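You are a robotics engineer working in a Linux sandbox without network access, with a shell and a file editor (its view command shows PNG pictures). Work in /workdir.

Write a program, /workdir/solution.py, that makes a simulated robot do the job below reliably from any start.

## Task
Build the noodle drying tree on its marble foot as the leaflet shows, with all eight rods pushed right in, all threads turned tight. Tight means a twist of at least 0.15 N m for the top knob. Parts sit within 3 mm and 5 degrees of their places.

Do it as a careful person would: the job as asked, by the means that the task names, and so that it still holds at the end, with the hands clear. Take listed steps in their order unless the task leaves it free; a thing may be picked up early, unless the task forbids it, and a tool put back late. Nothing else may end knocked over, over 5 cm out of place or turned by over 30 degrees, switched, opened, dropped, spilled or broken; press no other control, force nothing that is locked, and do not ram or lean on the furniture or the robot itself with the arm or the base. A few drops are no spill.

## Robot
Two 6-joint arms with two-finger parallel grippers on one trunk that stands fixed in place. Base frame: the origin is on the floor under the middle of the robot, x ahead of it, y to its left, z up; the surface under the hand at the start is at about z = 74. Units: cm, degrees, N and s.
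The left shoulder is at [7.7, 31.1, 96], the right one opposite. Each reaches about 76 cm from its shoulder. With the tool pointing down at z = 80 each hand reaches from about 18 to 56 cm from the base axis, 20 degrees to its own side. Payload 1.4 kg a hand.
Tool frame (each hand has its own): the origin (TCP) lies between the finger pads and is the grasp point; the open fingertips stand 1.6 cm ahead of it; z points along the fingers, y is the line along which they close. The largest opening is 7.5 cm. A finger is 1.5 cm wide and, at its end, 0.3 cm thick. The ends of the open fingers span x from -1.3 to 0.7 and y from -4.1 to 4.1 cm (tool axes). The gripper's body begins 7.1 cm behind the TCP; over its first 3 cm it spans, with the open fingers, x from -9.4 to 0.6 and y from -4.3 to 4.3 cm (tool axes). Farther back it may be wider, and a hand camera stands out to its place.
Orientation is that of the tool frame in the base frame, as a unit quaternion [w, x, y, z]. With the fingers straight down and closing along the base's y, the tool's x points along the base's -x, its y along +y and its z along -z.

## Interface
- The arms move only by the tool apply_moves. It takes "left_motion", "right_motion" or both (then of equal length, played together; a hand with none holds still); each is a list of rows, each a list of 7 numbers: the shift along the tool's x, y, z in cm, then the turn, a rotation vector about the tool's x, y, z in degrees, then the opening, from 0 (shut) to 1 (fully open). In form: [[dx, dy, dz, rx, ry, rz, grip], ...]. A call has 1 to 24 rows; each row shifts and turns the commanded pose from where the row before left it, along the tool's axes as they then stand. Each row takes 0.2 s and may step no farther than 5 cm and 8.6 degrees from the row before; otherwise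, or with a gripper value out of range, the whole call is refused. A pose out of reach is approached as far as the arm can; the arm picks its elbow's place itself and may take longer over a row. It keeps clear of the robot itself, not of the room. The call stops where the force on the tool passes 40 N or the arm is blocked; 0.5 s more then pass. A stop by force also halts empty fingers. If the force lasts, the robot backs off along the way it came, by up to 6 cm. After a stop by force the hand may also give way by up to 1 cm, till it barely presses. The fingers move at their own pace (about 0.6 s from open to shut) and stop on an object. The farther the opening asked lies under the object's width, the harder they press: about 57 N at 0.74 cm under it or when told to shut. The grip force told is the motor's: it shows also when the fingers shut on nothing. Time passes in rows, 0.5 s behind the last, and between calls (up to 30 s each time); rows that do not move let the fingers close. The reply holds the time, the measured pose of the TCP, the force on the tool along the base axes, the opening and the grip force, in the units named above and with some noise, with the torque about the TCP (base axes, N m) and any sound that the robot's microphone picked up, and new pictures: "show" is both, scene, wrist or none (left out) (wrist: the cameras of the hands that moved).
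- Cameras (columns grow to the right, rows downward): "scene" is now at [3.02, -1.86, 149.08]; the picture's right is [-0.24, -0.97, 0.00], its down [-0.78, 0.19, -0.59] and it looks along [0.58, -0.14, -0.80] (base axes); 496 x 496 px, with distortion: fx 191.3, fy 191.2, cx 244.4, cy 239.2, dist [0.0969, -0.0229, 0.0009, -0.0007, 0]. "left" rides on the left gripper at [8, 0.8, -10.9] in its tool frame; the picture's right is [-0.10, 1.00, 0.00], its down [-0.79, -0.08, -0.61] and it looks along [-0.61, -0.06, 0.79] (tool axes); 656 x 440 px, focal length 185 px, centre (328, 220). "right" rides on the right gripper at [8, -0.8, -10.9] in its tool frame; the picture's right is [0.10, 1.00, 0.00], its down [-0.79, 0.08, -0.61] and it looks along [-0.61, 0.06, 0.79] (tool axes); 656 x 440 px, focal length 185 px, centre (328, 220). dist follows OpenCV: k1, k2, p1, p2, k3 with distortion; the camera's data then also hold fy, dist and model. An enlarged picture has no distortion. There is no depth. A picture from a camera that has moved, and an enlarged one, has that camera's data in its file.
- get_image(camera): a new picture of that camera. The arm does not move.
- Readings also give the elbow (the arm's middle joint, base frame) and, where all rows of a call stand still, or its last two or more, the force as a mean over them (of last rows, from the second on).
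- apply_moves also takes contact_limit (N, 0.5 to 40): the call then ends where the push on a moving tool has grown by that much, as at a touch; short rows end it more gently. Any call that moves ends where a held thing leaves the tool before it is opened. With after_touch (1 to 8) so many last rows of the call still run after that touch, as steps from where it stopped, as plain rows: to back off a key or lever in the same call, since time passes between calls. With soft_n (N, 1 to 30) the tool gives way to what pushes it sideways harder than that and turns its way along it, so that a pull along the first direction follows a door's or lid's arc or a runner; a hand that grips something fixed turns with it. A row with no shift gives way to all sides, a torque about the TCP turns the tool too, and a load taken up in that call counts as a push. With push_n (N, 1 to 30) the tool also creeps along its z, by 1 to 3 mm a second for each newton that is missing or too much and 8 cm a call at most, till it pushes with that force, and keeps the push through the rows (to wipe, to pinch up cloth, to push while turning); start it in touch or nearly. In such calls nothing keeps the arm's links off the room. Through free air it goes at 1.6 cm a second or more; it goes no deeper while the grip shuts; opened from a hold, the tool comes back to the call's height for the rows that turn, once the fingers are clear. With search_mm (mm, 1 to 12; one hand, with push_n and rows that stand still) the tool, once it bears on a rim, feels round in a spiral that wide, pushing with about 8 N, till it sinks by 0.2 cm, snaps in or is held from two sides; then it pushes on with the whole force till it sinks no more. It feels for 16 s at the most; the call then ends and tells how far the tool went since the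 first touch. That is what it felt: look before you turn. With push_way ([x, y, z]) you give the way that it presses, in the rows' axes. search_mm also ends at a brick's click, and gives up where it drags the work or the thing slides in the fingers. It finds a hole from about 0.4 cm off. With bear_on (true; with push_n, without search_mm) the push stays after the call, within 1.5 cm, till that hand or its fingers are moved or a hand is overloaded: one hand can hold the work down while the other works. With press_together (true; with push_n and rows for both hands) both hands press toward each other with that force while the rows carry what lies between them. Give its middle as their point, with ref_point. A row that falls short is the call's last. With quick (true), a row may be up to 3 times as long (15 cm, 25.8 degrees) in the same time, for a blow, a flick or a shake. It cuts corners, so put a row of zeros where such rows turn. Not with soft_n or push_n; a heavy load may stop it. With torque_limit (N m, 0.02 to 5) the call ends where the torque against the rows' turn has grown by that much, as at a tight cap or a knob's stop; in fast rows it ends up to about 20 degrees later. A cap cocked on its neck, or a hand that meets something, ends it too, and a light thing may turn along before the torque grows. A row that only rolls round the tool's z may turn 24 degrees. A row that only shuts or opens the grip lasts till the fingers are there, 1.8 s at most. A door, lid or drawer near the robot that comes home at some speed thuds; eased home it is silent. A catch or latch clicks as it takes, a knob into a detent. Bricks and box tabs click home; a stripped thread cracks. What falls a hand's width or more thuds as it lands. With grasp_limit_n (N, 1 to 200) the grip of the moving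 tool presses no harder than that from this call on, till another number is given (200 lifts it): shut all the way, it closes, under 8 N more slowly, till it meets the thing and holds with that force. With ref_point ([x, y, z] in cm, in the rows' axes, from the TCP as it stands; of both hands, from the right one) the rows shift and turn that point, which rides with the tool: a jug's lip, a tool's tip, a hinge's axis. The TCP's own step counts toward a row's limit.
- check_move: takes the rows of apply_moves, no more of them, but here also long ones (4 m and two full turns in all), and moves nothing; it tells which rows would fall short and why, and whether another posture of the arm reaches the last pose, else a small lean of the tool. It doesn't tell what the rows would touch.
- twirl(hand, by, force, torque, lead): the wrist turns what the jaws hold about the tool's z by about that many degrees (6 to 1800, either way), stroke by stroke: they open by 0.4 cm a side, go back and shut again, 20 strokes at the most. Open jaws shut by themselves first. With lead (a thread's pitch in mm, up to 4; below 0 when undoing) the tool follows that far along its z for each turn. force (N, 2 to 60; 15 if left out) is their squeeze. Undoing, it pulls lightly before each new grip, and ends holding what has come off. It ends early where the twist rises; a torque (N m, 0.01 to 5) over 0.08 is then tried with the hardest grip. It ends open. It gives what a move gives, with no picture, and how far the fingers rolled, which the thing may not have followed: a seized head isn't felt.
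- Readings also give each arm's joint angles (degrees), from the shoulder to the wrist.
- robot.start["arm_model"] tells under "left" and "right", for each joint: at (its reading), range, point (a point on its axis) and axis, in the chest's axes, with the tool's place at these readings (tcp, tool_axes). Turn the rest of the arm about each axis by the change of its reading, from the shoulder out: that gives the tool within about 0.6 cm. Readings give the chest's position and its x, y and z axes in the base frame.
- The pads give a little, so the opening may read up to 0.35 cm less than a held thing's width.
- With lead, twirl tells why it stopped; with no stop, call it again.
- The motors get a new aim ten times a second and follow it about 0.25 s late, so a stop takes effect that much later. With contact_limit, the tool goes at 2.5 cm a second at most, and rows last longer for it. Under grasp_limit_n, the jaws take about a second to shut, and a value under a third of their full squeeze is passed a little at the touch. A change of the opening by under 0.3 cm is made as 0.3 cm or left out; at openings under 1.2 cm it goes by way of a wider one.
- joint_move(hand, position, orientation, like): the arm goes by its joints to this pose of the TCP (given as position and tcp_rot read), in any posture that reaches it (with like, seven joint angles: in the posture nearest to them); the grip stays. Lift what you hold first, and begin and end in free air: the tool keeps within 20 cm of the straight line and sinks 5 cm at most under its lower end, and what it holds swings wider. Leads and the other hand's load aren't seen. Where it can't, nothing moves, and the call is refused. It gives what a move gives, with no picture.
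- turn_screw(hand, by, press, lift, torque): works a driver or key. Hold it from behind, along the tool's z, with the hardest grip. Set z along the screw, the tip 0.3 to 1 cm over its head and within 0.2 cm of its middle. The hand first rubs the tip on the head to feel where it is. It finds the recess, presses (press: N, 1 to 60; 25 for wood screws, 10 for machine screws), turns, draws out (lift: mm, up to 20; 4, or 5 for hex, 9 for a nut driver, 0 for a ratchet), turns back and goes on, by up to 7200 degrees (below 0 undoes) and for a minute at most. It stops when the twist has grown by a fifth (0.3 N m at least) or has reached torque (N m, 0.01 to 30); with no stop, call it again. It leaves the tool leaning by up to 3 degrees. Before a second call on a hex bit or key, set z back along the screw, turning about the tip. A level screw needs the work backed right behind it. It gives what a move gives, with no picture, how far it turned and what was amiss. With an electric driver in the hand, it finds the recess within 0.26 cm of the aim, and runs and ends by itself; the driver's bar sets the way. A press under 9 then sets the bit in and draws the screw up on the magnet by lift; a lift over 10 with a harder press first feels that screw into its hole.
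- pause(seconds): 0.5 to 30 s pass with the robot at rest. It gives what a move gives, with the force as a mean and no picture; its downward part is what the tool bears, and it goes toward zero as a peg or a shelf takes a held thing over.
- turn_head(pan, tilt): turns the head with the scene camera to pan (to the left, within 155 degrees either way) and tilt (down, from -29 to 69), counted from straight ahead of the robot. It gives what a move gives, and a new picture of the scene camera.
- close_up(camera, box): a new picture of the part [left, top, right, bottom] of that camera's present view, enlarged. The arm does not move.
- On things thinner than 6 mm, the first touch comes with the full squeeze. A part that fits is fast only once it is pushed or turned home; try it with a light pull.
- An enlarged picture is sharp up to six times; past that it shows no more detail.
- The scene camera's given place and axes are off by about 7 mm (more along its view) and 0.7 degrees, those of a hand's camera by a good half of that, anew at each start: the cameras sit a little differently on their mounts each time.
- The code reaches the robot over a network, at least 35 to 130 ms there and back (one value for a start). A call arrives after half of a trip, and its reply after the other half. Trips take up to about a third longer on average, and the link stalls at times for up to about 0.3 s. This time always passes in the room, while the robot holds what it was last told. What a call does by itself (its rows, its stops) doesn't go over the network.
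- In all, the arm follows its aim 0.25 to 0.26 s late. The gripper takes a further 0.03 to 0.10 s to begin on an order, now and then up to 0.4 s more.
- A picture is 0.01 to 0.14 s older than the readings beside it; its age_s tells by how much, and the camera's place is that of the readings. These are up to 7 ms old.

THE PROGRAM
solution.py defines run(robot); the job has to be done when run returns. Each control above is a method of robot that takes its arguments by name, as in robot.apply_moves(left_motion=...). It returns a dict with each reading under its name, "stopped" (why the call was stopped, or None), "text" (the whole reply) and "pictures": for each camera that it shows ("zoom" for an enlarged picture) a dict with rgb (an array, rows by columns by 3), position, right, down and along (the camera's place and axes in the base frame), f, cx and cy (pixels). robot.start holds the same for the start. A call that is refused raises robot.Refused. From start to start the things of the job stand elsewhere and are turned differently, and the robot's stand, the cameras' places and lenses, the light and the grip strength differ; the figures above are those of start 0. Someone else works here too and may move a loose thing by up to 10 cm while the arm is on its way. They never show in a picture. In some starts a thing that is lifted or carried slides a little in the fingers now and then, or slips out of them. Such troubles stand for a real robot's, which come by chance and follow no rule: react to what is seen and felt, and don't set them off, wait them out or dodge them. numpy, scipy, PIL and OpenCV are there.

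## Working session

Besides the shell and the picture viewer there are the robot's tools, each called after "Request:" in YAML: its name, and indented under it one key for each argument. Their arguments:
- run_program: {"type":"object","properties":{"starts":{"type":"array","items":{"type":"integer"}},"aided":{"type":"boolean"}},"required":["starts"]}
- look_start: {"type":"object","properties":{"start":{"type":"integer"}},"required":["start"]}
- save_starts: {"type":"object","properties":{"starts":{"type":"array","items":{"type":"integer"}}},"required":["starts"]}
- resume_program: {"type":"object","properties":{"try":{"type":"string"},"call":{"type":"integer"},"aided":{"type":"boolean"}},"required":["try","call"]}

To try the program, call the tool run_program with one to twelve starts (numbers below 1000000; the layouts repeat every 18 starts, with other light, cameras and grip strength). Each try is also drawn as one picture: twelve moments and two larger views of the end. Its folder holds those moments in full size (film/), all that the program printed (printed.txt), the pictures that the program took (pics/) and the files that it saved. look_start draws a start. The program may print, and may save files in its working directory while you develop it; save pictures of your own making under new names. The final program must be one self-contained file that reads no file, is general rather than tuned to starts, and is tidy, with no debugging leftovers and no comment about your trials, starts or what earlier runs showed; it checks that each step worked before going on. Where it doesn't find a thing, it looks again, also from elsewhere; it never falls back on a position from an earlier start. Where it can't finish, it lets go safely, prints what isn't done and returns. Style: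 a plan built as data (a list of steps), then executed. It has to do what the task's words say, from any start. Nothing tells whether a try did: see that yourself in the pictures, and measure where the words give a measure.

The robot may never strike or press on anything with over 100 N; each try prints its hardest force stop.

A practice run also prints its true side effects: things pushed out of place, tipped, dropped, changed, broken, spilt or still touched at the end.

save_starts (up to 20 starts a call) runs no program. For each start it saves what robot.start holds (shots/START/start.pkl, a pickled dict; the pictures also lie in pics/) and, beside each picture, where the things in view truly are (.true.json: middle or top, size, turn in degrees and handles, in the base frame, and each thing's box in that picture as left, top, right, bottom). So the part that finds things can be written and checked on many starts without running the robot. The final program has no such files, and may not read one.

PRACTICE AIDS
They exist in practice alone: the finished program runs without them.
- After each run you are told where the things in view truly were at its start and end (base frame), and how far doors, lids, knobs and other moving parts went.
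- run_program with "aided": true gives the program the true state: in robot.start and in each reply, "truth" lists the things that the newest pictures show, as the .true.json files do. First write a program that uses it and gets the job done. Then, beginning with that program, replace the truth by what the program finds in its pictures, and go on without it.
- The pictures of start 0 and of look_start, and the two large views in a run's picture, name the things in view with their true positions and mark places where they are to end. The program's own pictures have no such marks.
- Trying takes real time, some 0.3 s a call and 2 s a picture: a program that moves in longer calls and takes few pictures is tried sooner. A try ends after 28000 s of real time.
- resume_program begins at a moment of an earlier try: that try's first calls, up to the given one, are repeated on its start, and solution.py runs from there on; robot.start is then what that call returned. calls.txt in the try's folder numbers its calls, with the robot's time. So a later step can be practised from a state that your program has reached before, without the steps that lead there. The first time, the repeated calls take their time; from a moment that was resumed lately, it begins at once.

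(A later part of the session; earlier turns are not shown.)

```bash
cd /workdir; cat src/h_cell.py src/i_watch.py src/i_xfind.py
```

```text
# ---------------------------------------------------------------- the robot and its cameras

SHARP_ZOOM = 6


def stated_camera(picture):
    return frame(picture['position'], picture['along'], np.array(picture['right'], float))


class Cell:
    """The robot together with what it knows of the things around it."""

    def __init__(self, robot):
        self.robot, self.belief = robot, Belief()
        self.arms = {hand: Arm(self, hand) for hand in SIDE}
        self.found, self.unsure, self.furniture, self.table = [], set(), TRUNK, None
        self.tried = {}    # for each part, the grasps with which it has been taken or missed
        self.lenses = {name + ' camera': picture for name, picture in robot.start['pictures'].items()}
        self.belief.head = stated_camera(self.lenses['scene camera'])
        for arm in self.arms.values():
            arm.read(robot.start)
        self.gains = {camera: self.white_balance(camera) for camera in self.lenses}

    def call(self, control, **arguments):
        reply = getattr(self.robot, control)(**arguments)
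        if 'left_position' in reply:
            for arm in self.arms.values():
                arm.read(reply)
        return reply

    def other(self, arm):
        return next(a for a in self.arms.values() if a is not arm)

    def enter(self, name, T, cov):
        if name not in self.found:
            self.found.append(name)
        self.belief.put(name, T, cov)

    def forget(self, name):
        if name in self.found:
            self.found.remove(name)
            self.belief.attach(name, None)

    def knows(self, name):
        return name is None or name in SIDE or (name in self.found and self.knows(self.belief.parents[name]))

    @property
    def things(self):
        return [name for name in self.found if self.knows(name)]

    def corners(self, name):
        return apply(self.belief[name], shape_of(name).corners())

    def room(self, arm=None, moved=None):
        """All that an arm may run into; without an arm, all that stands on the table.

        moved gives other poses to suppose for some things, or None to suppose them gone.
        """
        poses = {name: self.belief[name] for name in self.things if self.belief.parents[name] not in SIDE}
        poses = {name: T for name, T in (poses | (moved or {})).items() if T is not None}
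        points = [apply(T, part_points(kind_of(name))) for name, T in poses.items()]
        if arm:
            points.append(self.other(arm).body().points(self.other(arm).joints))
        slabs = [(T @ top, halves) for name, T in poses.items() for top, halves in shape_of(name).slabs]
        return Room(np.vstack([self.furniture, *points]), slabs)

    def screens(self, camera, skip=()):
        """What may hide a thing from a camera, and by how much to widen it."""
        screens = [(shape_of(name), self.belief[name], -0.3 if 'board' in name else 0.08)
                   for name in self.things if name not in skip]
        for arm in self.arms.values():
            if arm.hand not in skip:
                screens.append((gripper_shape(round(arm.gap, 1)), arm.tool, 0.12 if arm.camera == camera else 0.4))
        return screens + [(PLATE, np.eye(4), 0.2)]

    def in_sight(self, camera, name, share=0.2):
        """Whether, for all that is known, such a share of a thing shows to a camera."""
        view = View(self.lenses[camera], self.belief[camera], camera)
        self.prepare(view, name)
        points = apply(self.belief[name], shape_of(name).filling)
        return np.mean(view.inside(view.project(points)) & ~view.hidden(points)) > share

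    def pixels(self, camera, points):
        """Where points show in a camera's plain picture, and that picture's size."""
        lens = self.lenses[camera]
        view, (k1, k2) = View(lens, self.belief[camera]), lens.get('dist', (0, 0))[:2]
        pixels = view.project(points) - view.centre
        r2 = np.minimum(((pixels / view.f) ** 2).sum(axis=1, keepdims=True), 2.5)
        return view.centre + pixels * (1 + k1 * r2 + k2 * r2 ** 2), view.size

    def white_balance(self, camera):
        """The gains that give the table top, the greenest thing ahead, its own colour in a camera."""
        pixels, size = self.pixels(camera, grid(np.arange(20, 70.0), np.arange(-55, 50.0), [TABLE]))
        columns, rows = pixels[within(pixels, 0, size - 1, 0)].astype(int).T
        colours = cv2.blur(self.lenses[camera]['rgb'], (3, 3))[rows, columns] + 0.5
        colours = colours[within(colours[:, 1:2], 80, 252, 0)]
        if len(colours) < 200:
            return 1.0
        greenness = colours[:, 1] / colours[:, ::2].max(axis=1)
        gains = TABLE_COLOUR / np.median(colours[greenness > 0.94 * np.percentile(greenness, 85)], axis=0)
        gains /= gains.min()
        return gains if gains.max() < 1.35 else 1.0

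    def zoom(self, camera, low, high):
        box = [int(round(v)) for v in (*low, *high)]
        picture = self.call('close_up', camera=camera.split()[0], box=box)['pictures']['zoom']
        return View(picture, self.belief[camera], camera, self.gains[camera])

    def snap(self, camera, points, margin=1.0):
        """An enlarged picture that takes in these points and a margin around them."""
        pixels, size = self.pixels(camera, points)
        border = margin * self.lenses[camera]['f'] / cdist(points, [self.belief[camera][:3, 3]]).min()
        low, high = np.clip([pixels.min(axis=0) - border, pixels.max(axis=0) + border], 0, size)
        half = size * np.clip(((high - low) / size).max(), 1 / SHARP_ZOOM, 1) / 2
        middle = np.clip((low + high) / 2, half, size - half)
        return self.zoom(camera, middle - half, middle + half)

    def prepare(self, view, name):
        """Bring a picture's camera, and what may hide a thing in it, up to date."""
        view.camera, view.screens = self.belief[view.name] @ view.bend, self.screens(view.name, [name])

    def measure(self, view, name, near=None, least=0.4):
        """Fit a thing in a picture just taken and, if it is there, take that in.

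        near is a pose with its doubt to start from, where the belief is too vague for that.
        """
        prior, cov = near or (self.belief[name], 2 * self.belief.doubt(name, view.name) + doubt(0.02, 0.1))
        self.prepare(view, name)
        fit = locate(view, shape_of(name), prior, cov)
        self.note(view, name, fit, prior)
        if fit.support < least or fit.count < 12:
            return False
        noise = self.sight_noise(view, name, fit.pose)
        self.belief.relate(name, view.name, unbiased(fit, prior, cov).pose, fit.information, noise)
        return True

    def measure_others(self, view, name):
        """Take in whatever else lies on the table and shows well in a picture of a thing."""
        for other in self.things:
            if other not in (name, 'leaflet') and self.belief.parents[other] is None:
                self.prepare(view, other)
                points = view.visible(shape_of(other), self.belief[other])[0]
                if len(points) > (20 if other in STANDING else 90):
                    self.measure(view, other, least=0.65)

    @staticmethod
    def sight_noise(view, name, T):
        """What a fit can be off by because the drawn shape is not quite the real one."""
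        seen = apply(T, view.visible(shape_of(name), T)[0])
        middle, size = seen.mean(axis=0), norm(np.ptp(seen, axis=0))
        sight = middle - view.camera[:3, 3]
        carry = lever(T[:3, 3] - middle)
        noise = doubt((0.012, 0.012, 0.012 + 0.04 * norm(sight) / size), 0.05 + 1.2 / size, frame(middle, sight))
        return carry @ noise @ carry.T

    def look(self, camera, *names, points=None, margin=1.5, least=0.4):
        """Take one picture of some things, or of these points of them; tell which were there."""
        if points is None:
            points = np.vstack([self.corners(name) for name in names])
        view = self.snap(camera, points, margin)
        return [name for name in names if self.measure(view, name, least=least)]

    def calibrate_hand(self, arm):
        """Find how a hand's camera sits on its mount from where the open fingers show."""
        tips = np.array([(0.6, y, z) for y in (-5.5, 5.5) for z in (-3.5, 1.6)])
        view, tool = self.snap(arm.camera, apply(arm.tool, tips)), arm.tool
        cov = self.belief.doubt(arm.hand, arm.camera)
        fit = locate(view, gripper_shape(round(arm.gap, 1)), tool, cov)
        if fit.support > 0.6:
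            noise = doubt((0.04, 0.01, 0.06), 0.3, tool)
            self.belief.relate(arm.hand, arm.camera, unbiased(fit, tool, cov).pose, fit.information, noise)
        return fit.support > 0.6

    def note_search(self, plan, sharp, name, mark, T):
        pass

    def note(self, view, name, fit, prior):
        pass
# ---------------------------------------------------------------- looking with a free hand

def rest_pose(hand):
    bearing = 65 * SIDE[hand]
    return aimed(arm_base(hand) + level(bearing) * 29 + 2 * Z, bearing, 15)


def rest(arm):
    if norm(offset(rest_pose(arm.hand), arm.tool)[:3]) > 3:
        arm.travel(rest_pose(arm.hand))


def vantages(arm, point, distances):
    """Tool poses from which the hand's camera has the point in view, clear of the fingers."""
    camera, bearing = mount(arm.hand)[:3, 3], heading(point - arm_base(arm.hand))
    for distance, pitch, swing, aside in itertools.product(
            distances, range(0, 91, 15), range(-75, 76, 15), (0, -28, 28)):
        ahead = camera + distance * rot(X * aside) @ rot(Y * -14) @ Z
        yield aimed(point, bearing + swing, pitch) @ pose(-ahead)


def watch(cell, arm, points, dislike, skip=(), distances=(24, 31), stay=0.3):
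    """Bring a free hand to where its camera sees the points; dislike prices a line of sight."""
    middle, screens = points.mean(axis=0), cell.screens(None, [*skip, arm.hand])
    body, room, choices = arm.body(), cell.room(arm), []
    for k, T in enumerate([arm.tool, *vantages(arm, middle, distances)]):
        if arm.spare(T) > 3:
            eye = View(cell.lenses[arm.camera], T @ cell.belief.values[arm.camera])
            if eye.inside(eye.project(points), 25).all():
                sight = middle - eye.camera[:3, 3]
                cost = dislike(unit(sight)) + norm(sight) / 25 + 2.5 * np.exp(-(arm.spare(T) - 2) / 7)
                choices.append((cost - stay * (k == 0), k, T, eye.camera[:3, 3]))
    best = (np.inf, None, None)
    for cost, k, T, eye in sorted(choices, key=lambda c: c[:2]):
        if cost < best[0] and body.clearance(joints_for(arm.hand, T), room) > (2.5 if k else 1.5):
            hidden = np.zeros(len(points), bool)
            for shape, place, grow in screens + [(gripper_shape(round(arm.gap, 1)), T, 0.1)]:
                hidden |= shape.hides(place, points, eye, grow + 0.3)
            best = min(best, (cost + 3 * hidden.mean(), k, T), key=lambda c: c[0])
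    if best[1]:
        arm.travel(best[2])
    return best[1] is not None


def across(axis, other):
    """Prices a line of sight that is to run across another and a little against an axis."""
    return lambda sight: 2 * (sight @ unit(other)) ** 2 + 2 * (sight @ axis + 0.25) ** 2


def along(direction):
    return lambda sight: 3 * (1 - sight @ unit(direction))
# ---------------------------------------------------------------- finding things on the table

UNMISTAKABLE, LOOK_ALIKES = ('stick', 'red hub', 'dark hub', 'post'), ('knob', 'spacer')
PARTS = UNMISTAKABLE + LOOK_ALIKES
RODS = tuple(f'rod {k + 1}' for k in range(len(RACK)))
REACHED = np.array([(14, -76), (80, 58)])
FARTHEST = {'leaflet': 80, 'rod': 73}    # how far ahead a thing is looked for, where that is not 66 cm
BLIND_SPOT = np.array([20, -30, TABLE])    # the plate hides the table's near edge from the head
# The least marks with the scene camera and with a hand's camera, where they are not the usual ones.
LEAST_MARKS = {'rod': (0.45, 0.62), 'post': (0.5, 0.6), 'spacer': (0.62, 0.68), 'knob': (0.5, 0.5),
               'rod board': (0.62, 0.55)}


def scene_from_above(cell):
    """All of the table that the arms reach, from the scene camera's enlarged pictures."""
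    for arm in cell.arms.values():
        rest(arm)
    points = grid(np.arange(14, 72, 2.0), np.arange(-76, 60, 2.0), [TABLE + 1])
    pixels, size = cell.pixels('scene camera', points)
    pixels, side = pixels[within(pixels, 0, size, 0)], size[0] // SHARP_ZOOM + 1
    tiles = np.unique((pixels - pixels.min(axis=0)) // (side - 9), axis=0)
    lows = np.clip(pixels.min(axis=0) + tiles * (side - 9) - 4, 0, size - side).astype(int)
    return view_from_above([cell.zoom('scene camera', low, low + side) for low in lows], *REACHED)


def take_in(cell, view, name, T):
    """Enter a thing that shows at T in a picture."""
    kind = kind_of(name)
    tilt = tilt_doubt(kind, T)
    if name in STANDING:
        height = TABLE - shape_of(name).corners()[:, 2].min()
        level_pose = frame((*T[:2, 3], height), Z, T[:3, 0])
        cell.enter(name, level_pose, doubt((5, 5, 0.05), (0.1, 0.1, 20)))
    else:
        drop = cell.room().drop(apply(T, part_points(kind)))
        drop, height = (drop, 0.08 if tilt < 2 else 0.35) if abs(drop) < 0.8 else (0, 0.6)
        cell.enter(name, shift(z=-drop) @ T, lying_doubt(kind, T, 5, height, tilt, 20))
    if not cell.measure(view, name, (T, lying_doubt(kind, T, 0.1, 0.4, tilt / 2, 1)), 0.2):
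        cell.enter(name, T, lying_doubt(kind, T, 0.7, 0.5, tilt, 4))


def seek(cell, plan, name, sharp=None, guesses=()):
    """Search a view from above for a thing, apart from where others are."""
    kind = kind_of(name)
    cell.forget(name)
    for view in filter(None, (plan, sharp)):
        cell.prepare(view, name)
    for other in set(cell.things) - plan.crossed:
        cross_out(plan, other, cell.belief[other])
        plan.crossed.add(other)
    places = plan.at_level(np.indices(plan.size)[:, ::8, ::8].T, TABLE)
    allowed = (cell.table.distance(places) < -2.5) & (places[..., 0] < FARTHEST.get(kind, 66))
    allowed = cv2.resize(np.uint8(allowed), plan.size)
    if name not in STANDING:
        outlines = [cell.corners(other) for other in ('foot', *BOARDS) if cell.knows(other)]
        allowed &= cv2.erode(np.uint8(table_top(plan, outlines)), np.ones((int(SCALE),) * 2))
    return search(plan, kind, allowed > 0, cell.room(), sharp, guesses)


def spot(cell, plan, name, sharp=None, guesses=()):
    """Enter a thing if it shows in a view from above."""
    kind, found = kind_of(name), seek(cell, plan, name, sharp, guesses)
    cell.note_search(plan, sharp, name, found.mark, found.pose)
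    if found.mark < LEAST_MARKS.get(kind, (0.55, 0.55))[bool(sharp)]:
        return False
    backward = kind == 'post board' and found.pose[0, 1] < 0
    take_in(cell, sharp or plan, name, found.pose @ turn(Z, 180 * backward))
    cell.unsure.add(name)
    return True


def note_clutter(cell, plan, top):
    """Big things on the table that are no part of the job, and bear none, are kept clear of as well."""
    patches, parts = top & ~plan.tint('green'), np.zeros_like(top)
    for name in cell.things:
        if name in STANDING:
            patches &= ~footprint(plan, name, cell.belief[name], 2 * int(SCALE))
        else:
            parts |= footprint(plan, name, cell.belief[name], 0)
    patches = cv2.morphologyEx(np.uint8(patches), cv2.MORPH_OPEN, np.ones((int(9 * SCALE),) * 2))
    labels = cv2.connectedComponents(patches)[1]
    patches[np.isin(labels, np.unique(labels[parts]))] = 0
    stride = int(2 * SCALE)
    patches = cv2.dilate(patches, np.ones((int(5 * SCALE),) * 2))[::stride, ::stride]
    places = plan.at_level(np.argwhere(patches)[:, ::-1] * stride, TABLE)
    cell.furniture = np.vstack([TRUNK, places + 2 * Z, places + 5 * Z])


def survey(cell):
    """Find the table, the foot, the boards, the leaflet and the parts with the scene camera."""
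    plan = scene_from_above(cell)
    top = table_top(plan)
    if top.mean() < 0.2:
        raise Trouble('the table was not found')
    rim = plan.at_level(cv2.convexHull(np.argwhere(top[::4, ::4])[:, ::-1].astype(np.int32))[:, 0] * 4, TABLE)
    behind_plate = PLATE.hides(np.eye(4), rim * (1, 0, 1) - X / 2, plan.camera[:3, 3], 0.2)
    rim = np.vstack([rim, rim[behind_plate] - 6 * X])
    cell.table = Convex(np.vstack([rim - 50 * Z, rim + 50 * Z]))
    for name in STANDING:
        spot(cell, plan, name)
    for name, slot in zip(RODS, RACK if cell.knows('rod board') else ()):
        cell.prepare(plan, name)
        found = sighting(plan, 'rod', cell.belief['rod board'] @ slot)
        if found.mark > 0.33:
            take_in(cell, plan, name, frame(found.pose[:3, 3], found.pose[:3, 2], Z))
    for name in UNMISTAKABLE:
        spot(cell, plan, name)
    for name in sorted(LOOK_ALIKES, key=lambda name: -seek(cell, plan, name).mark):
        spot(cell, plan, name)
    note_clutter(cell, plan, top)


def scan(cell, name, middle, radius, sight=-Z, guesses=()):
    """Search the table around a place with a hand's camera."""
    points = middle + grid((-radius, radius), (-radius, radius), [0])
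    for arm in sorted(cell.arms.values(), key=lambda a: norm(arm_base(a.hand) - middle)):
        if not arm.held:
            rest(cell.other(arm))
            if watch(cell, arm, np.vstack([points, [middle] * 4]), along(sight), skip=[name], stay=0):
                view = cell.snap(arm.camera, points)
                cell.measure_others(view, name)
                plan = view_from_above([view], middle[:2] - radius - 4, middle[:2] + radius + 4)
                return spot(cell, plan, name, view, guesses)
    return False


def inspect(cell, name):
    """Look closely at how a thing lies, if need be also from the side; tell whether it is there."""
    shape, guess = shape_of(name), cell.belief[name]
    middle, radius = apply(guess, shape.middle), np.linalg.norm(shape.corners() - shape.middle, axis=1).max()
    for sight in (-Z, Y * np.sign(middle[1]) - Z):
        if scan(cell, name, middle, 0.8 * radius + 3, sight, [guess]):
            cell.unsure.discard(name)
            return True
    cell.forget(name)
    return False


def last_place(cell, name):
    if name not in cell.belief.values:
        return BLIND_SPOT
    return np.r_[apply(cell.belief[name], shape_of(name).middle)[:2], TABLE + 1]


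def look_again(cell, name):
    """Search with the scene camera, then with a hand where a thing was last; tell whether it was found."""
    last = last_place(cell, name)
    for other in LOOK_ALIKES if name in LOOK_ALIKES else ():
        if cell.knows(other) and other in cell.unsure:
            inspect(cell, other)
    if spot(cell, scene_from_above(cell), name) and inspect(cell, name):
        return True
    return scan(cell, name, last, 13) and inspect(cell, name)


def find(cell, name):
    """Make sure of where a thing is; if need be, look for it all over the table with the hands."""
    last = last_place(cell, name)
    if cell.knows(name) and (name not in cell.unsure or inspect(cell, name)) or look_again(cell, name):
        return
    places = grid((20, 35, 50, 63), np.arange(-56, 57, 16), [TABLE + 1])
    for place in sorted(places, key=lambda p: norm(p - last) + 15 * (p[0] > 20)):
        if cell.table.distance(place) < 0 and scan(cell, name, place, 11) and inspect(cell, name):
            return
    raise Missing(f'the {name} was not found')


def calibrate(cell, arm):
    """Learn the errors of an arm and its camera by looking at the foot from three sides."""
    rest(cell.other(arm))
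    cell.calibrate_hand(arm)
    bearing, seen = heading(cell.belief['foot'][:3, 3] - arm_base(arm.hand)), []
    for swing, dip in ((0, 75), (45, 45), (-45, 45)):
        sight = rot(Z * (bearing + swing)) @ rot(Y * dip) @ X
        watch(cell, arm, cell.corners('foot'), along(sight), skip=['foot'], stay=0)
        seen += cell.look(arm.camera, 'foot')
    if len(seen) < 2:
        raise Lost('foot', 'the foot is not where it was')
    cell.unsure.discard('foot')
```

```bash
cd /workdir; cat src/n_steps.py src/a_geom.py; cat dev/e_common.py dev/e_dbg.py dev/e_y.py; cat dev/far.py
```

```text
# ---------------------------------------------------------------- the plan

@dataclass
class Step:
    """One picture of the leaflet. Lengths are in cm, along the way on which the part goes in."""
    text: str
    part: str
    base: str
    seats: list            # the part's poses in the base's frame
    stroke: float          # from the mouth to the seat
    lead: float            # once the hand has gone on this far, the part has found its way
    margin: float          # what to take into a picture around the mouth
    force: float = 7.0     # N, the firmest push
    give: float = 0.1      # how far the seat gives way to a push
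    leeway: float = 0.3    # how far the part may seem to be short of its seat
    skill: type = Fitting

    def carry_out(self, cell):
        """Fill the seats, those first that are farthest from the left arm."""
        def distance(seat):
            return norm(apply(cell.belief[self.base] @ seat, 10 * Z) - arm_base('left'))

        for seat in sorted(self.seats, key=distance, reverse=True):
            persist(cell, self.skill(cell, self, seat).run)


@dataclass
class Review:
    """A last look at the seats of some steps, whose parts may have been nudged since."""
    text: str
    steps: list

    def measure(self, cell):
        checks = [Rechecking(cell, step, seat) for step in self.steps for seat in step.seats]
        checks[0].allow_play()
        for arm in cell.arms.values():
            rest(cell.other(arm))
            for check in sorted(checks, key=lambda check: heading(check.seat[:3, 2]) % 180):
                check.measure_with(arm)
        return checks

    def carry_out(self, cell):
        for pushes in range(3):
            amiss = [check for check in persist(cell, lambda: self.measure(cell)) if check.amiss(pushes)]
            beyond_reach = [check for check in amiss if check.seen and check.way_to_push() is None]
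            for check in amiss:
                if check not in beyond_reach:
                    persist(cell, check.run)
            if amiss == beyond_reach:
                break
        if beyond_reach:
            raise Missing(f'the {beyond_reach[0].name} is not right home, and cannot be reached')


def onto_post(text, part, height, degrees=0, **more):
    seat = shift(z=SHOULDER + height) @ turn(Z, degrees)
    return Step(text, part, 'post', [seat], POST_LENGTH - SHOULDER - height, **more)


def rods_into(hub, floor, lead):
    seats = [frame(level(90 * k) * floor + Z * HUB_HEIGHT / 2, level(90 * k), Z) for k in range(4)]
    return Step(f'push four rods into the {hub}', 'rod', hub, seats, HUB_RADIUS - floor, lead, 3.0,
                force=2.5, give=0.3, leeway=0.2)


TRUNK_STEPS = [
    Step('stand the lifting stick in the foot', 'stick', 'foot', [shift(*STICK_HOLE, -STICK_HOLE_DEPTH)],
         STICK_HOLE_DEPTH, 0.8, 2.0),
    Step('stand the post in the foot', 'post', 'foot', [shift(z=-POST_HOLE_DEPTH)], POST_HOLE_DEPTH, 0.8, 2.6),
    onto_post('slide the dark hub onto the post', 'dark hub', 0, lead=2.0, margin=3.8),
    onto_post('slide the spacer onto the post', 'spacer', HUB_HEIGHT, lead=2.0, margin=2.4),
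    onto_post('slide the red hub onto the post', 'red hub', HUB_HEIGHT + SPACER_HEIGHT, 45, lead=2.0, margin=3.8),
    onto_post('screw the knob on tight', 'knob', 2 * HUB_HEIGHT + SPACER_HEIGHT, lead=0.2, margin=2.4,
              force=4.0, leeway=0.2, skill=Screwing),
]
ROD_STEPS = [rods_into('dark hub', 0.8, lead=1.3), rods_into('red hub', 1.13, lead=1.9)]
PLAN = [*TRUNK_STEPS, *ROD_STEPS, Review('make sure that all eight rods are right in', ROD_STEPS)]


def persist(cell, action, tries=6):
    """Carry an action out; after a trouble, take stock and try again."""
    lost = []
    for left in reversed(range(tries)):
        try:
            while lost:
                look_again(cell, lost.pop())
            return action()
        except Missing:
            raise
        except Trouble as trouble:
            print(f'Trouble: {trouble}.')
            if not left:
                raise
            if isinstance(trouble, Slipped):
                cell.forget(trouble.name)
            if isinstance(trouble, Lost):
                lost.append(trouble.name)


def get_ready(cell):
    for arm in cell.arms.values():
        arm.glide(shift(z=max(0, 96 - arm.tool[2, 3])) @ arm.tool)
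    survey(cell)
    for arm in cell.arms.values():
        persist(cell, lambda: (cell.knows('foot') or find(cell, 'foot'), calibrate(cell, arm)))
    for name in BOARDS + PARTS:
        if not cell.knows(name):
            persist(cell, lambda: find(cell, name))


def lay_out(cell, steps):
    """While nothing stands in the way yet, move the parts that could not be taken in their turn."""
    built = {}
    for step in steps:
        seat = built.get(step.base, cell.belief[step.base]) @ step.seats[0]
        with contextlib.suppress(Missing):    # it may yet come free when the parts before it are gone
            persist(cell, lambda: way_to_take(cell, step.part, lambda: seat, step.stroke, built))
        built[step.part] = seat


def stand_clear(cell):
    """Set down whatever is held, and take the hands away."""
    for arm in cell.arms.values():
        try:
            if arm.held:
                put_away(cell, arm)
            rest(arm)
        except Exception as trouble:
            print(f'The {arm.hand} hand is not clear: {trouble}.')


def run(robot):
    cell, to_do = Cell(robot), list(PLAN)
    try:
        get_ready(cell)
        lay_out(cell, TRUNK_STEPS)
        while to_do:
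            to_do[0].carry_out(cell)
            print(f'Done: {to_do.pop(0).text}.')
    except Exception as trouble:    # whatever it is, the hands are still taken away
        print(f'Stopped: {trouble}.')
    stand_clear(cell)
    for step in to_do:
        print(f'Not done: {step.text}.')
# ---------------------------------------------------------------- geometry

X, Y, Z = np.eye(3)


def unit(v):
    v = np.asarray(v, float)
    return v / np.maximum(np.linalg.norm(v, axis=-1, keepdims=True), 1e-12)


def rot(degrees):
    """Rotation matrix of a rotation vector given in degrees."""
    return cv2.Rodrigues(np.radians(np.asarray(degrees, float)))[0]


def rotvec(R):
    return np.degrees(Rotation.from_matrix(R[:3, :3]).as_rotvec())


def pose(p=(0, 0, 0), R=None):
    T = np.eye(4)
    T[:3, 3] = p
    if R is not None:
        T[:3, :3] = R[:3, :3]
    return T


def shift(x=0.0, y=0.0, z=0.0):
    return pose((x, y, z))


def turn(axis, degrees):
    return pose(R=rot(np.asarray(axis, float) * degrees))


def inv(T):
    return pose(-T[:3, :3].T @ T[:3, 3], T[:3, :3].T)


def apply(T, points):
    return np.asarray(points, float) @ T[:3, :3].T + T[:3, 3]


def nudged(T, d):
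    """T shifted by d[:3] and turned about its own origin by d[3:], in the outer axes."""
    return pose(T[:3, 3] + d[:3], rot(d[3:6]) @ T[:3, :3])


def offset(T, base):
    """The nudge that takes base to T."""
    return np.r_[T[:3, 3] - base[:3, 3], rotvec(T[:3, :3] @ base[:3, :3].T)]


def frame(p, z, x=X):
    """Pose at p with its z axis along z and its x axis as near to x as can be."""
    z = unit(z)
    if np.linalg.norm(np.cross(z, x)) < 1e-6:
        x = np.roll(x, 1)
    y = unit(np.cross(z, x))
    return pose(p, np.column_stack([np.cross(y, z), y, z]))


def heading(v):
    return float(np.degrees(np.arctan2(v[1], v[0])))


def level(degrees):
    return np.array([np.cos(np.radians(degrees)), np.sin(np.radians(degrees)), 0.0])


def angle(a, b):
    return float(np.degrees(np.arccos(np.clip(unit(a) @ unit(b), -1, 1))))


def wrap(degrees, period=360.0):
    return (degrees + period / 2) % period - period / 2


def norm(v):
    return float(np.linalg.norm(v))


def twice(T):
    """The rotation of T, for both halves of a nudge."""
    return np.kron(np.eye(2), T[:3, :3])


def doubt(shifts, turns, axes=np.eye(3)):
    """Covariance of a nudge, from standard deviations in cm and degrees along some axes."""
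    deviations = np.r_[np.broadcast_to(shifts, 3), np.broadcast_to(turns, 3)]
    return twice(axes) @ np.diag(deviations ** 2.0) @ twice(axes).T


def firmness(shifts, turns, axes=np.eye(3)):
    """The inverse of that covariance; a deviation may be infinite."""
    return doubt(1 / np.asarray(shifts, float), 1 / np.asarray(turns, float), axes)
import pickle
class Rec:
    def __init__(s,r): s.r=r; s.start=r.start; s.Refused=r.Refused; s.log=[('start',{},s.strip(r.start))]
    def strip(s,d):
        d=dict(d); d['pictures']={c:{k:v for k,v in p.items() if k!='rgb'} for c,p in d.get('pictures',{}).items()}; return d
    def __getattr__(s,n):
        def f(**kw):
            o=getattr(s.r,n)(**kw); s.log.append((n,kw,s.strip(o))); return o
        return f
    def save(s): pickle.dump(s.log,open('log.pkl','wb'))
import pickle,traceback,time,os,builtins
np.set_printoptions(precision=2,suppress=True,linewidth=200)
_n=[0];BASE=[0]
def CN(cell): return BASE[0]+len(getattr(cell.robot,'log',[0]))-1
def _dots(im,view,sh,T,c):
    for u in view.project(apply(T,view.visible(sh,T)[0])):
        cv2.circle(im,tuple(np.round(u*16).astype(int).tolist()),12,c,-1,cv2.LINE_AA,4)
def _shot(self,view):
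    if not hasattr(view,'saved'):
        view.saved=1;SHOTS.append(dict(call=getattr(view,'call',None),cam=view.name,camera=view.camera,poses={n:self.belief[n] for n in self.things+list(SIDE)},gaps={h:a.gap for h,a in self.arms.items()}))
def _note(self,view,name,fit,prior):
    _n[0]+=1
    im=view.rgb.copy();sh=shape_of(name)
    _dots(im,view,sh,prior,(255,0,255));_dots(im,view,sh,fit.pose,(0,255,255))
    cv2.putText(im,f'{_n[0]} {name} {fit.support:.2f} c{CN(self)}',(5,20),0,.6,(255,255,0),2)
    if view.size[0]<700: cv2.imwrite(f'fit_{_n[0]:03d}.jpg',im[...,::-1],[1,85])
    _shot(self,view)
    LOG(f'  fit{_n[0]} c{CN(self)} {view.name[:5]} {name} sup {fit.support:.2f} n {fit.count} d',offset(fit.pose,prior))
def _note_search(self,plan,sharp,name,mark,T):
    _n[0]+=1;view=sharp or plan;im=view.rgb.copy();_shot(self,view)
    if T is not None: _dots(im,view,shape_of(name),T,(0,255,255))
    cv2.putText(im,f'{_n[0]} SEARCH {name} {mark:.2f} c{CN(self)}',(5,20),0,.6,(255,255,0),2)
    if sharp or CN(self)>40 or name=='spacer': cv2.imwrite(f'fit_{_n[0]:03d}.jpg',im[...,::-1],[1,85])
    LOG(f' search{_n[0]} c{CN(self)} {view.name[:5]} {name} mark {mark:.2f}',*(() if T is None else (apply(T,shape_of(name).middle),'tilt',round(angle(T[:3,2],Z)))))
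SHOTS=[]
Cell.note=_note;Cell.note_search=_note_search
_log=open('dbg.txt','w')
def LOG(*a): builtins.print(*a,file=_log,flush=True)
def print(*a):
    import sys
    if sys.exc_info()[1] is not None and not isinstance(sys.exc_info()[1],Trouble): traceback.print_exc(file=_log)
    LOG('>>',*a);builtins.print(*a)
def extra(r): return [l for l in r['text'].split('\n') if not l.startswith(('left_','right_','time','chest','head','left joints','right joints'))]
_call=Cell.call
def _logged(self,control,**kw):
    r=_call(self,control,**kw);self.last=r if 'time' in r else getattr(self,'last',None)
    if control not in('close_up','get_image','turn_head','pause') and (extra(r) or r['stopped']): LOG(f'  ! c{CN(self)}',r['stopped'],extra(r))
    return r
Cell.call=_logged
_zoom=Cell.zoom
def _z(self,*a):
    v=_zoom(self,*a);v.call=CN(self);return v
Cell.zoom=_z
def show(arm,tag,*more):
    r=arm.cell.last
    LOG(f'c{CN(arm.cell)} t{r["time"]:.0f} cpu{time.process_time():.0f}',tag,arm.hand,'p',arm.tool[:3,3],'F',arm.force,'gap',arm.gap,*more)
def checkpoint(c,tag):
    st=dict(call=CN(c),belief=vars(c.belief),arms={h:{k:v for k,v in vars(a).items() if k not in('cell','belief')} for h,a in c.arms.items()},
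        cell={k:v for k,v in vars(c).items() if k not in('robot','belief','arms','last','table')},table=c.table.points if c.table else None)
    pickle.dump(st,open(f'ck_{CN(c)}.pkl','wb'));LOG('== checkpoint',tag,'call',CN(c))
def restore(robot,path):
    st=pickle.load(open(path,'rb'));c=Cell.__new__(Cell);vars(c).update(st['cell']);c.robot=robot;c.table=Convex(st['table'])
    c.belief=Belief();vars(c.belief).update(st['belief']);c.arms={h:Arm(c,h) for h in SIDE}
    for h,a in c.arms.items(): vars(a).update(st['arms'][h])
    if not hasattr(c,'gains'): c.gains={k:c.white_balance(k) if 0 else 1.0 for k in c.lenses}
    BASE[0]=st['call'];c.last=robot.start;return c
def miss(f): return offset(inv(f.seat)@f.belief[f.name],np.eye(4))
def _after(owner,name,g):
    old=owner[name] if isinstance(owner,dict) else getattr(owner,name)
    def new(*a,**k):
        r=old(*a,**k);g(r,*a,**k);return r
    owner.__setitem__(name,new) if isinstance(owner,dict) else setattr(owner,name,new)
def _before(owner,name,g):
    old=owner[name] if isinstance(owner,dict) else getattr(owner,name)
    def new(*a,**k):
        g(*a,**k);return old(*a,**k)
    owner.__setitem__(name,new) if isinstance(owner,dict) else setattr(owner,name,new)
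_G=globals()
_after(Fitting,'push',lambda r,f,p,force:show(f.arm,f' push {force:.1f} n{len(p)}',miss(f)))
_after(Fitting,'line_up',lambda r,f:show(f.arm,'lined',miss(f),'doubt',np.sqrt(np.diag(f.belief.doubt(f.name,f.step.base)))))
_after(Fitting,'check',lambda r,f,*a:show(f.arm,'CHECK '+f.name,miss(f),'doubt',np.sqrt(np.diag(f.belief.doubt(f.name,f.step.base)))[:3]))
_after(Screwing,'twist',lambda r,f:LOG(f'   tw c{CN(f.cell)} {r:.2f} at {f.stroke_angle():.0f} grip',f.cell.last[f.arm.hand+'_finger_force'],'knob in tool',(inv(f.arm.tool)@f.seat@shift(z=2.1+f._h))[:3,3]))
_before(Screwing,'stroke',lambda f,h,*a:setattr(f,'_h',max(h,0)))
_after(Screwing,'stroke',lambda r,f,h,angles,sq,en:LOG(f'stroke c{CN(f.cell)} h {h:.2f} {angles[0]:.0f}..{f.stroke_angle():.0f}/{angles[-1]:.0f} sq {sq} twist {r:.2f}'))
_before(_G,'take',lambda c,ch:LOG(f'TAKE c{CN(c)} cpu{time.process_time():.0f}',ch.name,ch.arm.hand,f'cost {ch.cost:.2f}',ch.grasp[:3,3],'skew',ch.skew,'lean',round(angle(ch.grasp[:3,2],-Z)*np.sign(ch.grasp[0,2]))))
_after(_G,'take',lambda r,c,ch:show(ch.arm,'taken',offset(ch.arm.grip,inv(ch.grasp))))
_before(_G,'set_down',lambda c,ch:LOG('SET DOWN',ch.name,ch.place[:3,3],ch.place[:3,2],ch.skew))
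_before(Fitting,'run',lambda f:f.name or checkpoint(f.cell,f.step.part+' '+str([k for k,s in enumerate(f.step.seats) if s is f.place])))
_after(Rechecking,'amiss',lambda r,f,p:LOG('REVIEW',f.name,f.step.base,round(heading(f.seat[:3,2])),f.seen,miss(f),'doubt',np.sqrt(np.diag(f.belief.doubt(f.name,f.step.base)))[:3],r))
_after(Rechecking,'measure_with',lambda r,f,a:LOG('  rv',a.hand,f.name,f'{f.height():.2f}',f'cos {abs(unit(apply(f.seat,7*Z)-f.belief[a.camera][:3,3])@f.seat[:3,2]):.2f}'))
_before(Review,'carry_out',lambda s,c:checkpoint(c,'review'))
_after(Fitting,'push_again',lambda r,f:LOG('PUSHED AGAIN',f.name,f.arm.hand))
def go_on(cell,first,last=9):
    try:
        for step in PLAN[first:last]: step.carry_out(cell);print('Done:',step.text)
    except Trouble as t: print('Stopped',t)
    stand_clear(cell)
_run=run
def main(robot): _run(robot)
def run(robot):
    robot=Rec(robot)
    try: main(robot)
    except Exception: traceback.print_exc(file=_log);_log.flush();builtins.print('CRASH')
    robot.save();pickle.dump(SHOTS,open('shots.pkl','wb'))
def main(robot):
    for line in open('/workdir/dev/which.txt'):
        run_,call,name,first,last=line.split();call=int(call)
        t=float(open(f'/workdir/runs/{run_}/calls.txt').read().split('\n')[call-1].split()[1])
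        if abs(t-robot.start['time'])<0.25: break
    else: LOG('no match',robot.start['time']);return
    import glob
    ck=max(c for c in (int(f.split('ck_')[1][:-4]) for f in glob.glob(f'/workdir/runs/{run_}/ck_*.pkl')) if c<=call)
    cell=restore(robot,f'/workdir/runs/{run_}/ck_{ck}.pkl');BASE[0]=call
    for a in cell.arms.values():
        a.command=None;a.read(robot.start);a.bias=np.zeros(6);a.opening=a.gap/OPEN
    name=name.replace('_',' ');cell.tried={name:[('left',np.eye(4))]}
    cell.forget(name);look_again(cell,name)
    steps=PLAN[int(first):int(last)]
    try:
        for st in steps:
            done=[cell.belief[n] for n in cell.things if kind_of(n)==st.part and cell.belief.parents[n]==st.base]
            seats=[s for s in st.seats if all(norm((cell.belief[st.base]@s)[:3,3]-d[:3,3])>.6 for d in done)]
            seats.sort(key=lambda s:-norm(apply(cell.belief[st.base]@s,10*Z)-arm_base('left')))
            for s in seats[:2]: persist(cell,st.skill(cell,st,s).run);print('Done',st.text)
    except Trouble as t: print('Stopped',t)
    stand_clear(cell)
exec(open('/workdir/dev/g2.py').read().rsplit("if __name__",1)[0])
CASES=[('046_start6',68.1,8.8,48),('048_start1',69.2,13.8,25),('048_start17',68.9,15.5,95),('048_start4',67.5,14.6,49),('048_start4',67.9,20.1,66),('048_start4',76.3,27.6,85),('048_start17',59.8,6.2,126)]
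def cellfor(run):
    c,P=load('/workdir/runs/'+run,10**6)
    if not hasattr(c,'tried') or not isinstance(c.tried,dict): c.tried={}
    c.tried={}
    for n in RODS:
        if c.knows(n) and not c.belief.parents[n] and c.belief[n][2,3]<75.5: c.forget(n)
    return c
if __name__=='__main__':
  for run,x,y,h in CASES:
    c=cellfor(run);name=[n for n in RODS if not c.belief.parents.get(n)][0]
    T=frame(np.array([x,y,74.5])-7*level(h),level(h),Z);c.enter(name,T,doubt(.1,.3))
    clutter=c.furniture[len(TRUNK):];print(run,x,y,h,'foot',c.belief['foot'][:2,3],'rods in',sum(bool(c.belief.parents.get(n)) for n in RODS),'clutter dist',cdist(clutter[:,:2],apply(T,part_points('rod'))[:,:2]).min().round(1) if len(clutter) else None)
    for mode in ('all','nothing'):
        if mode=='noclutter': c.furniture=TRUNK
        if mode=='nothing':
            for n in list(c.found):
                if n!=name: c.found.remove(n)
        R=[Reach(c,a,name,anyhow=True) for a in c.arms.values()];G=[r.grasps(functools.partial(r.taking,T)) for r in R]
        print('  ',mode,[len(g) for g in G],[[(round(float(x[0]),1),round(angle(x[1][:3,2],-Z)*np.sign(x[1][0,2])),round(apply(x[1],(0,0,1.3))[2]),'slant',round(np.degrees(np.arcsin((T@r.taking(T,x[1])[1][0]@x[1])[2,1]))),'spare',round(r.arm.spare(T@r.taking(T,x[1])[1][0]@x[1]))) for x in g[:2]] for r,g in zip(R,G)],flush=True)
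```

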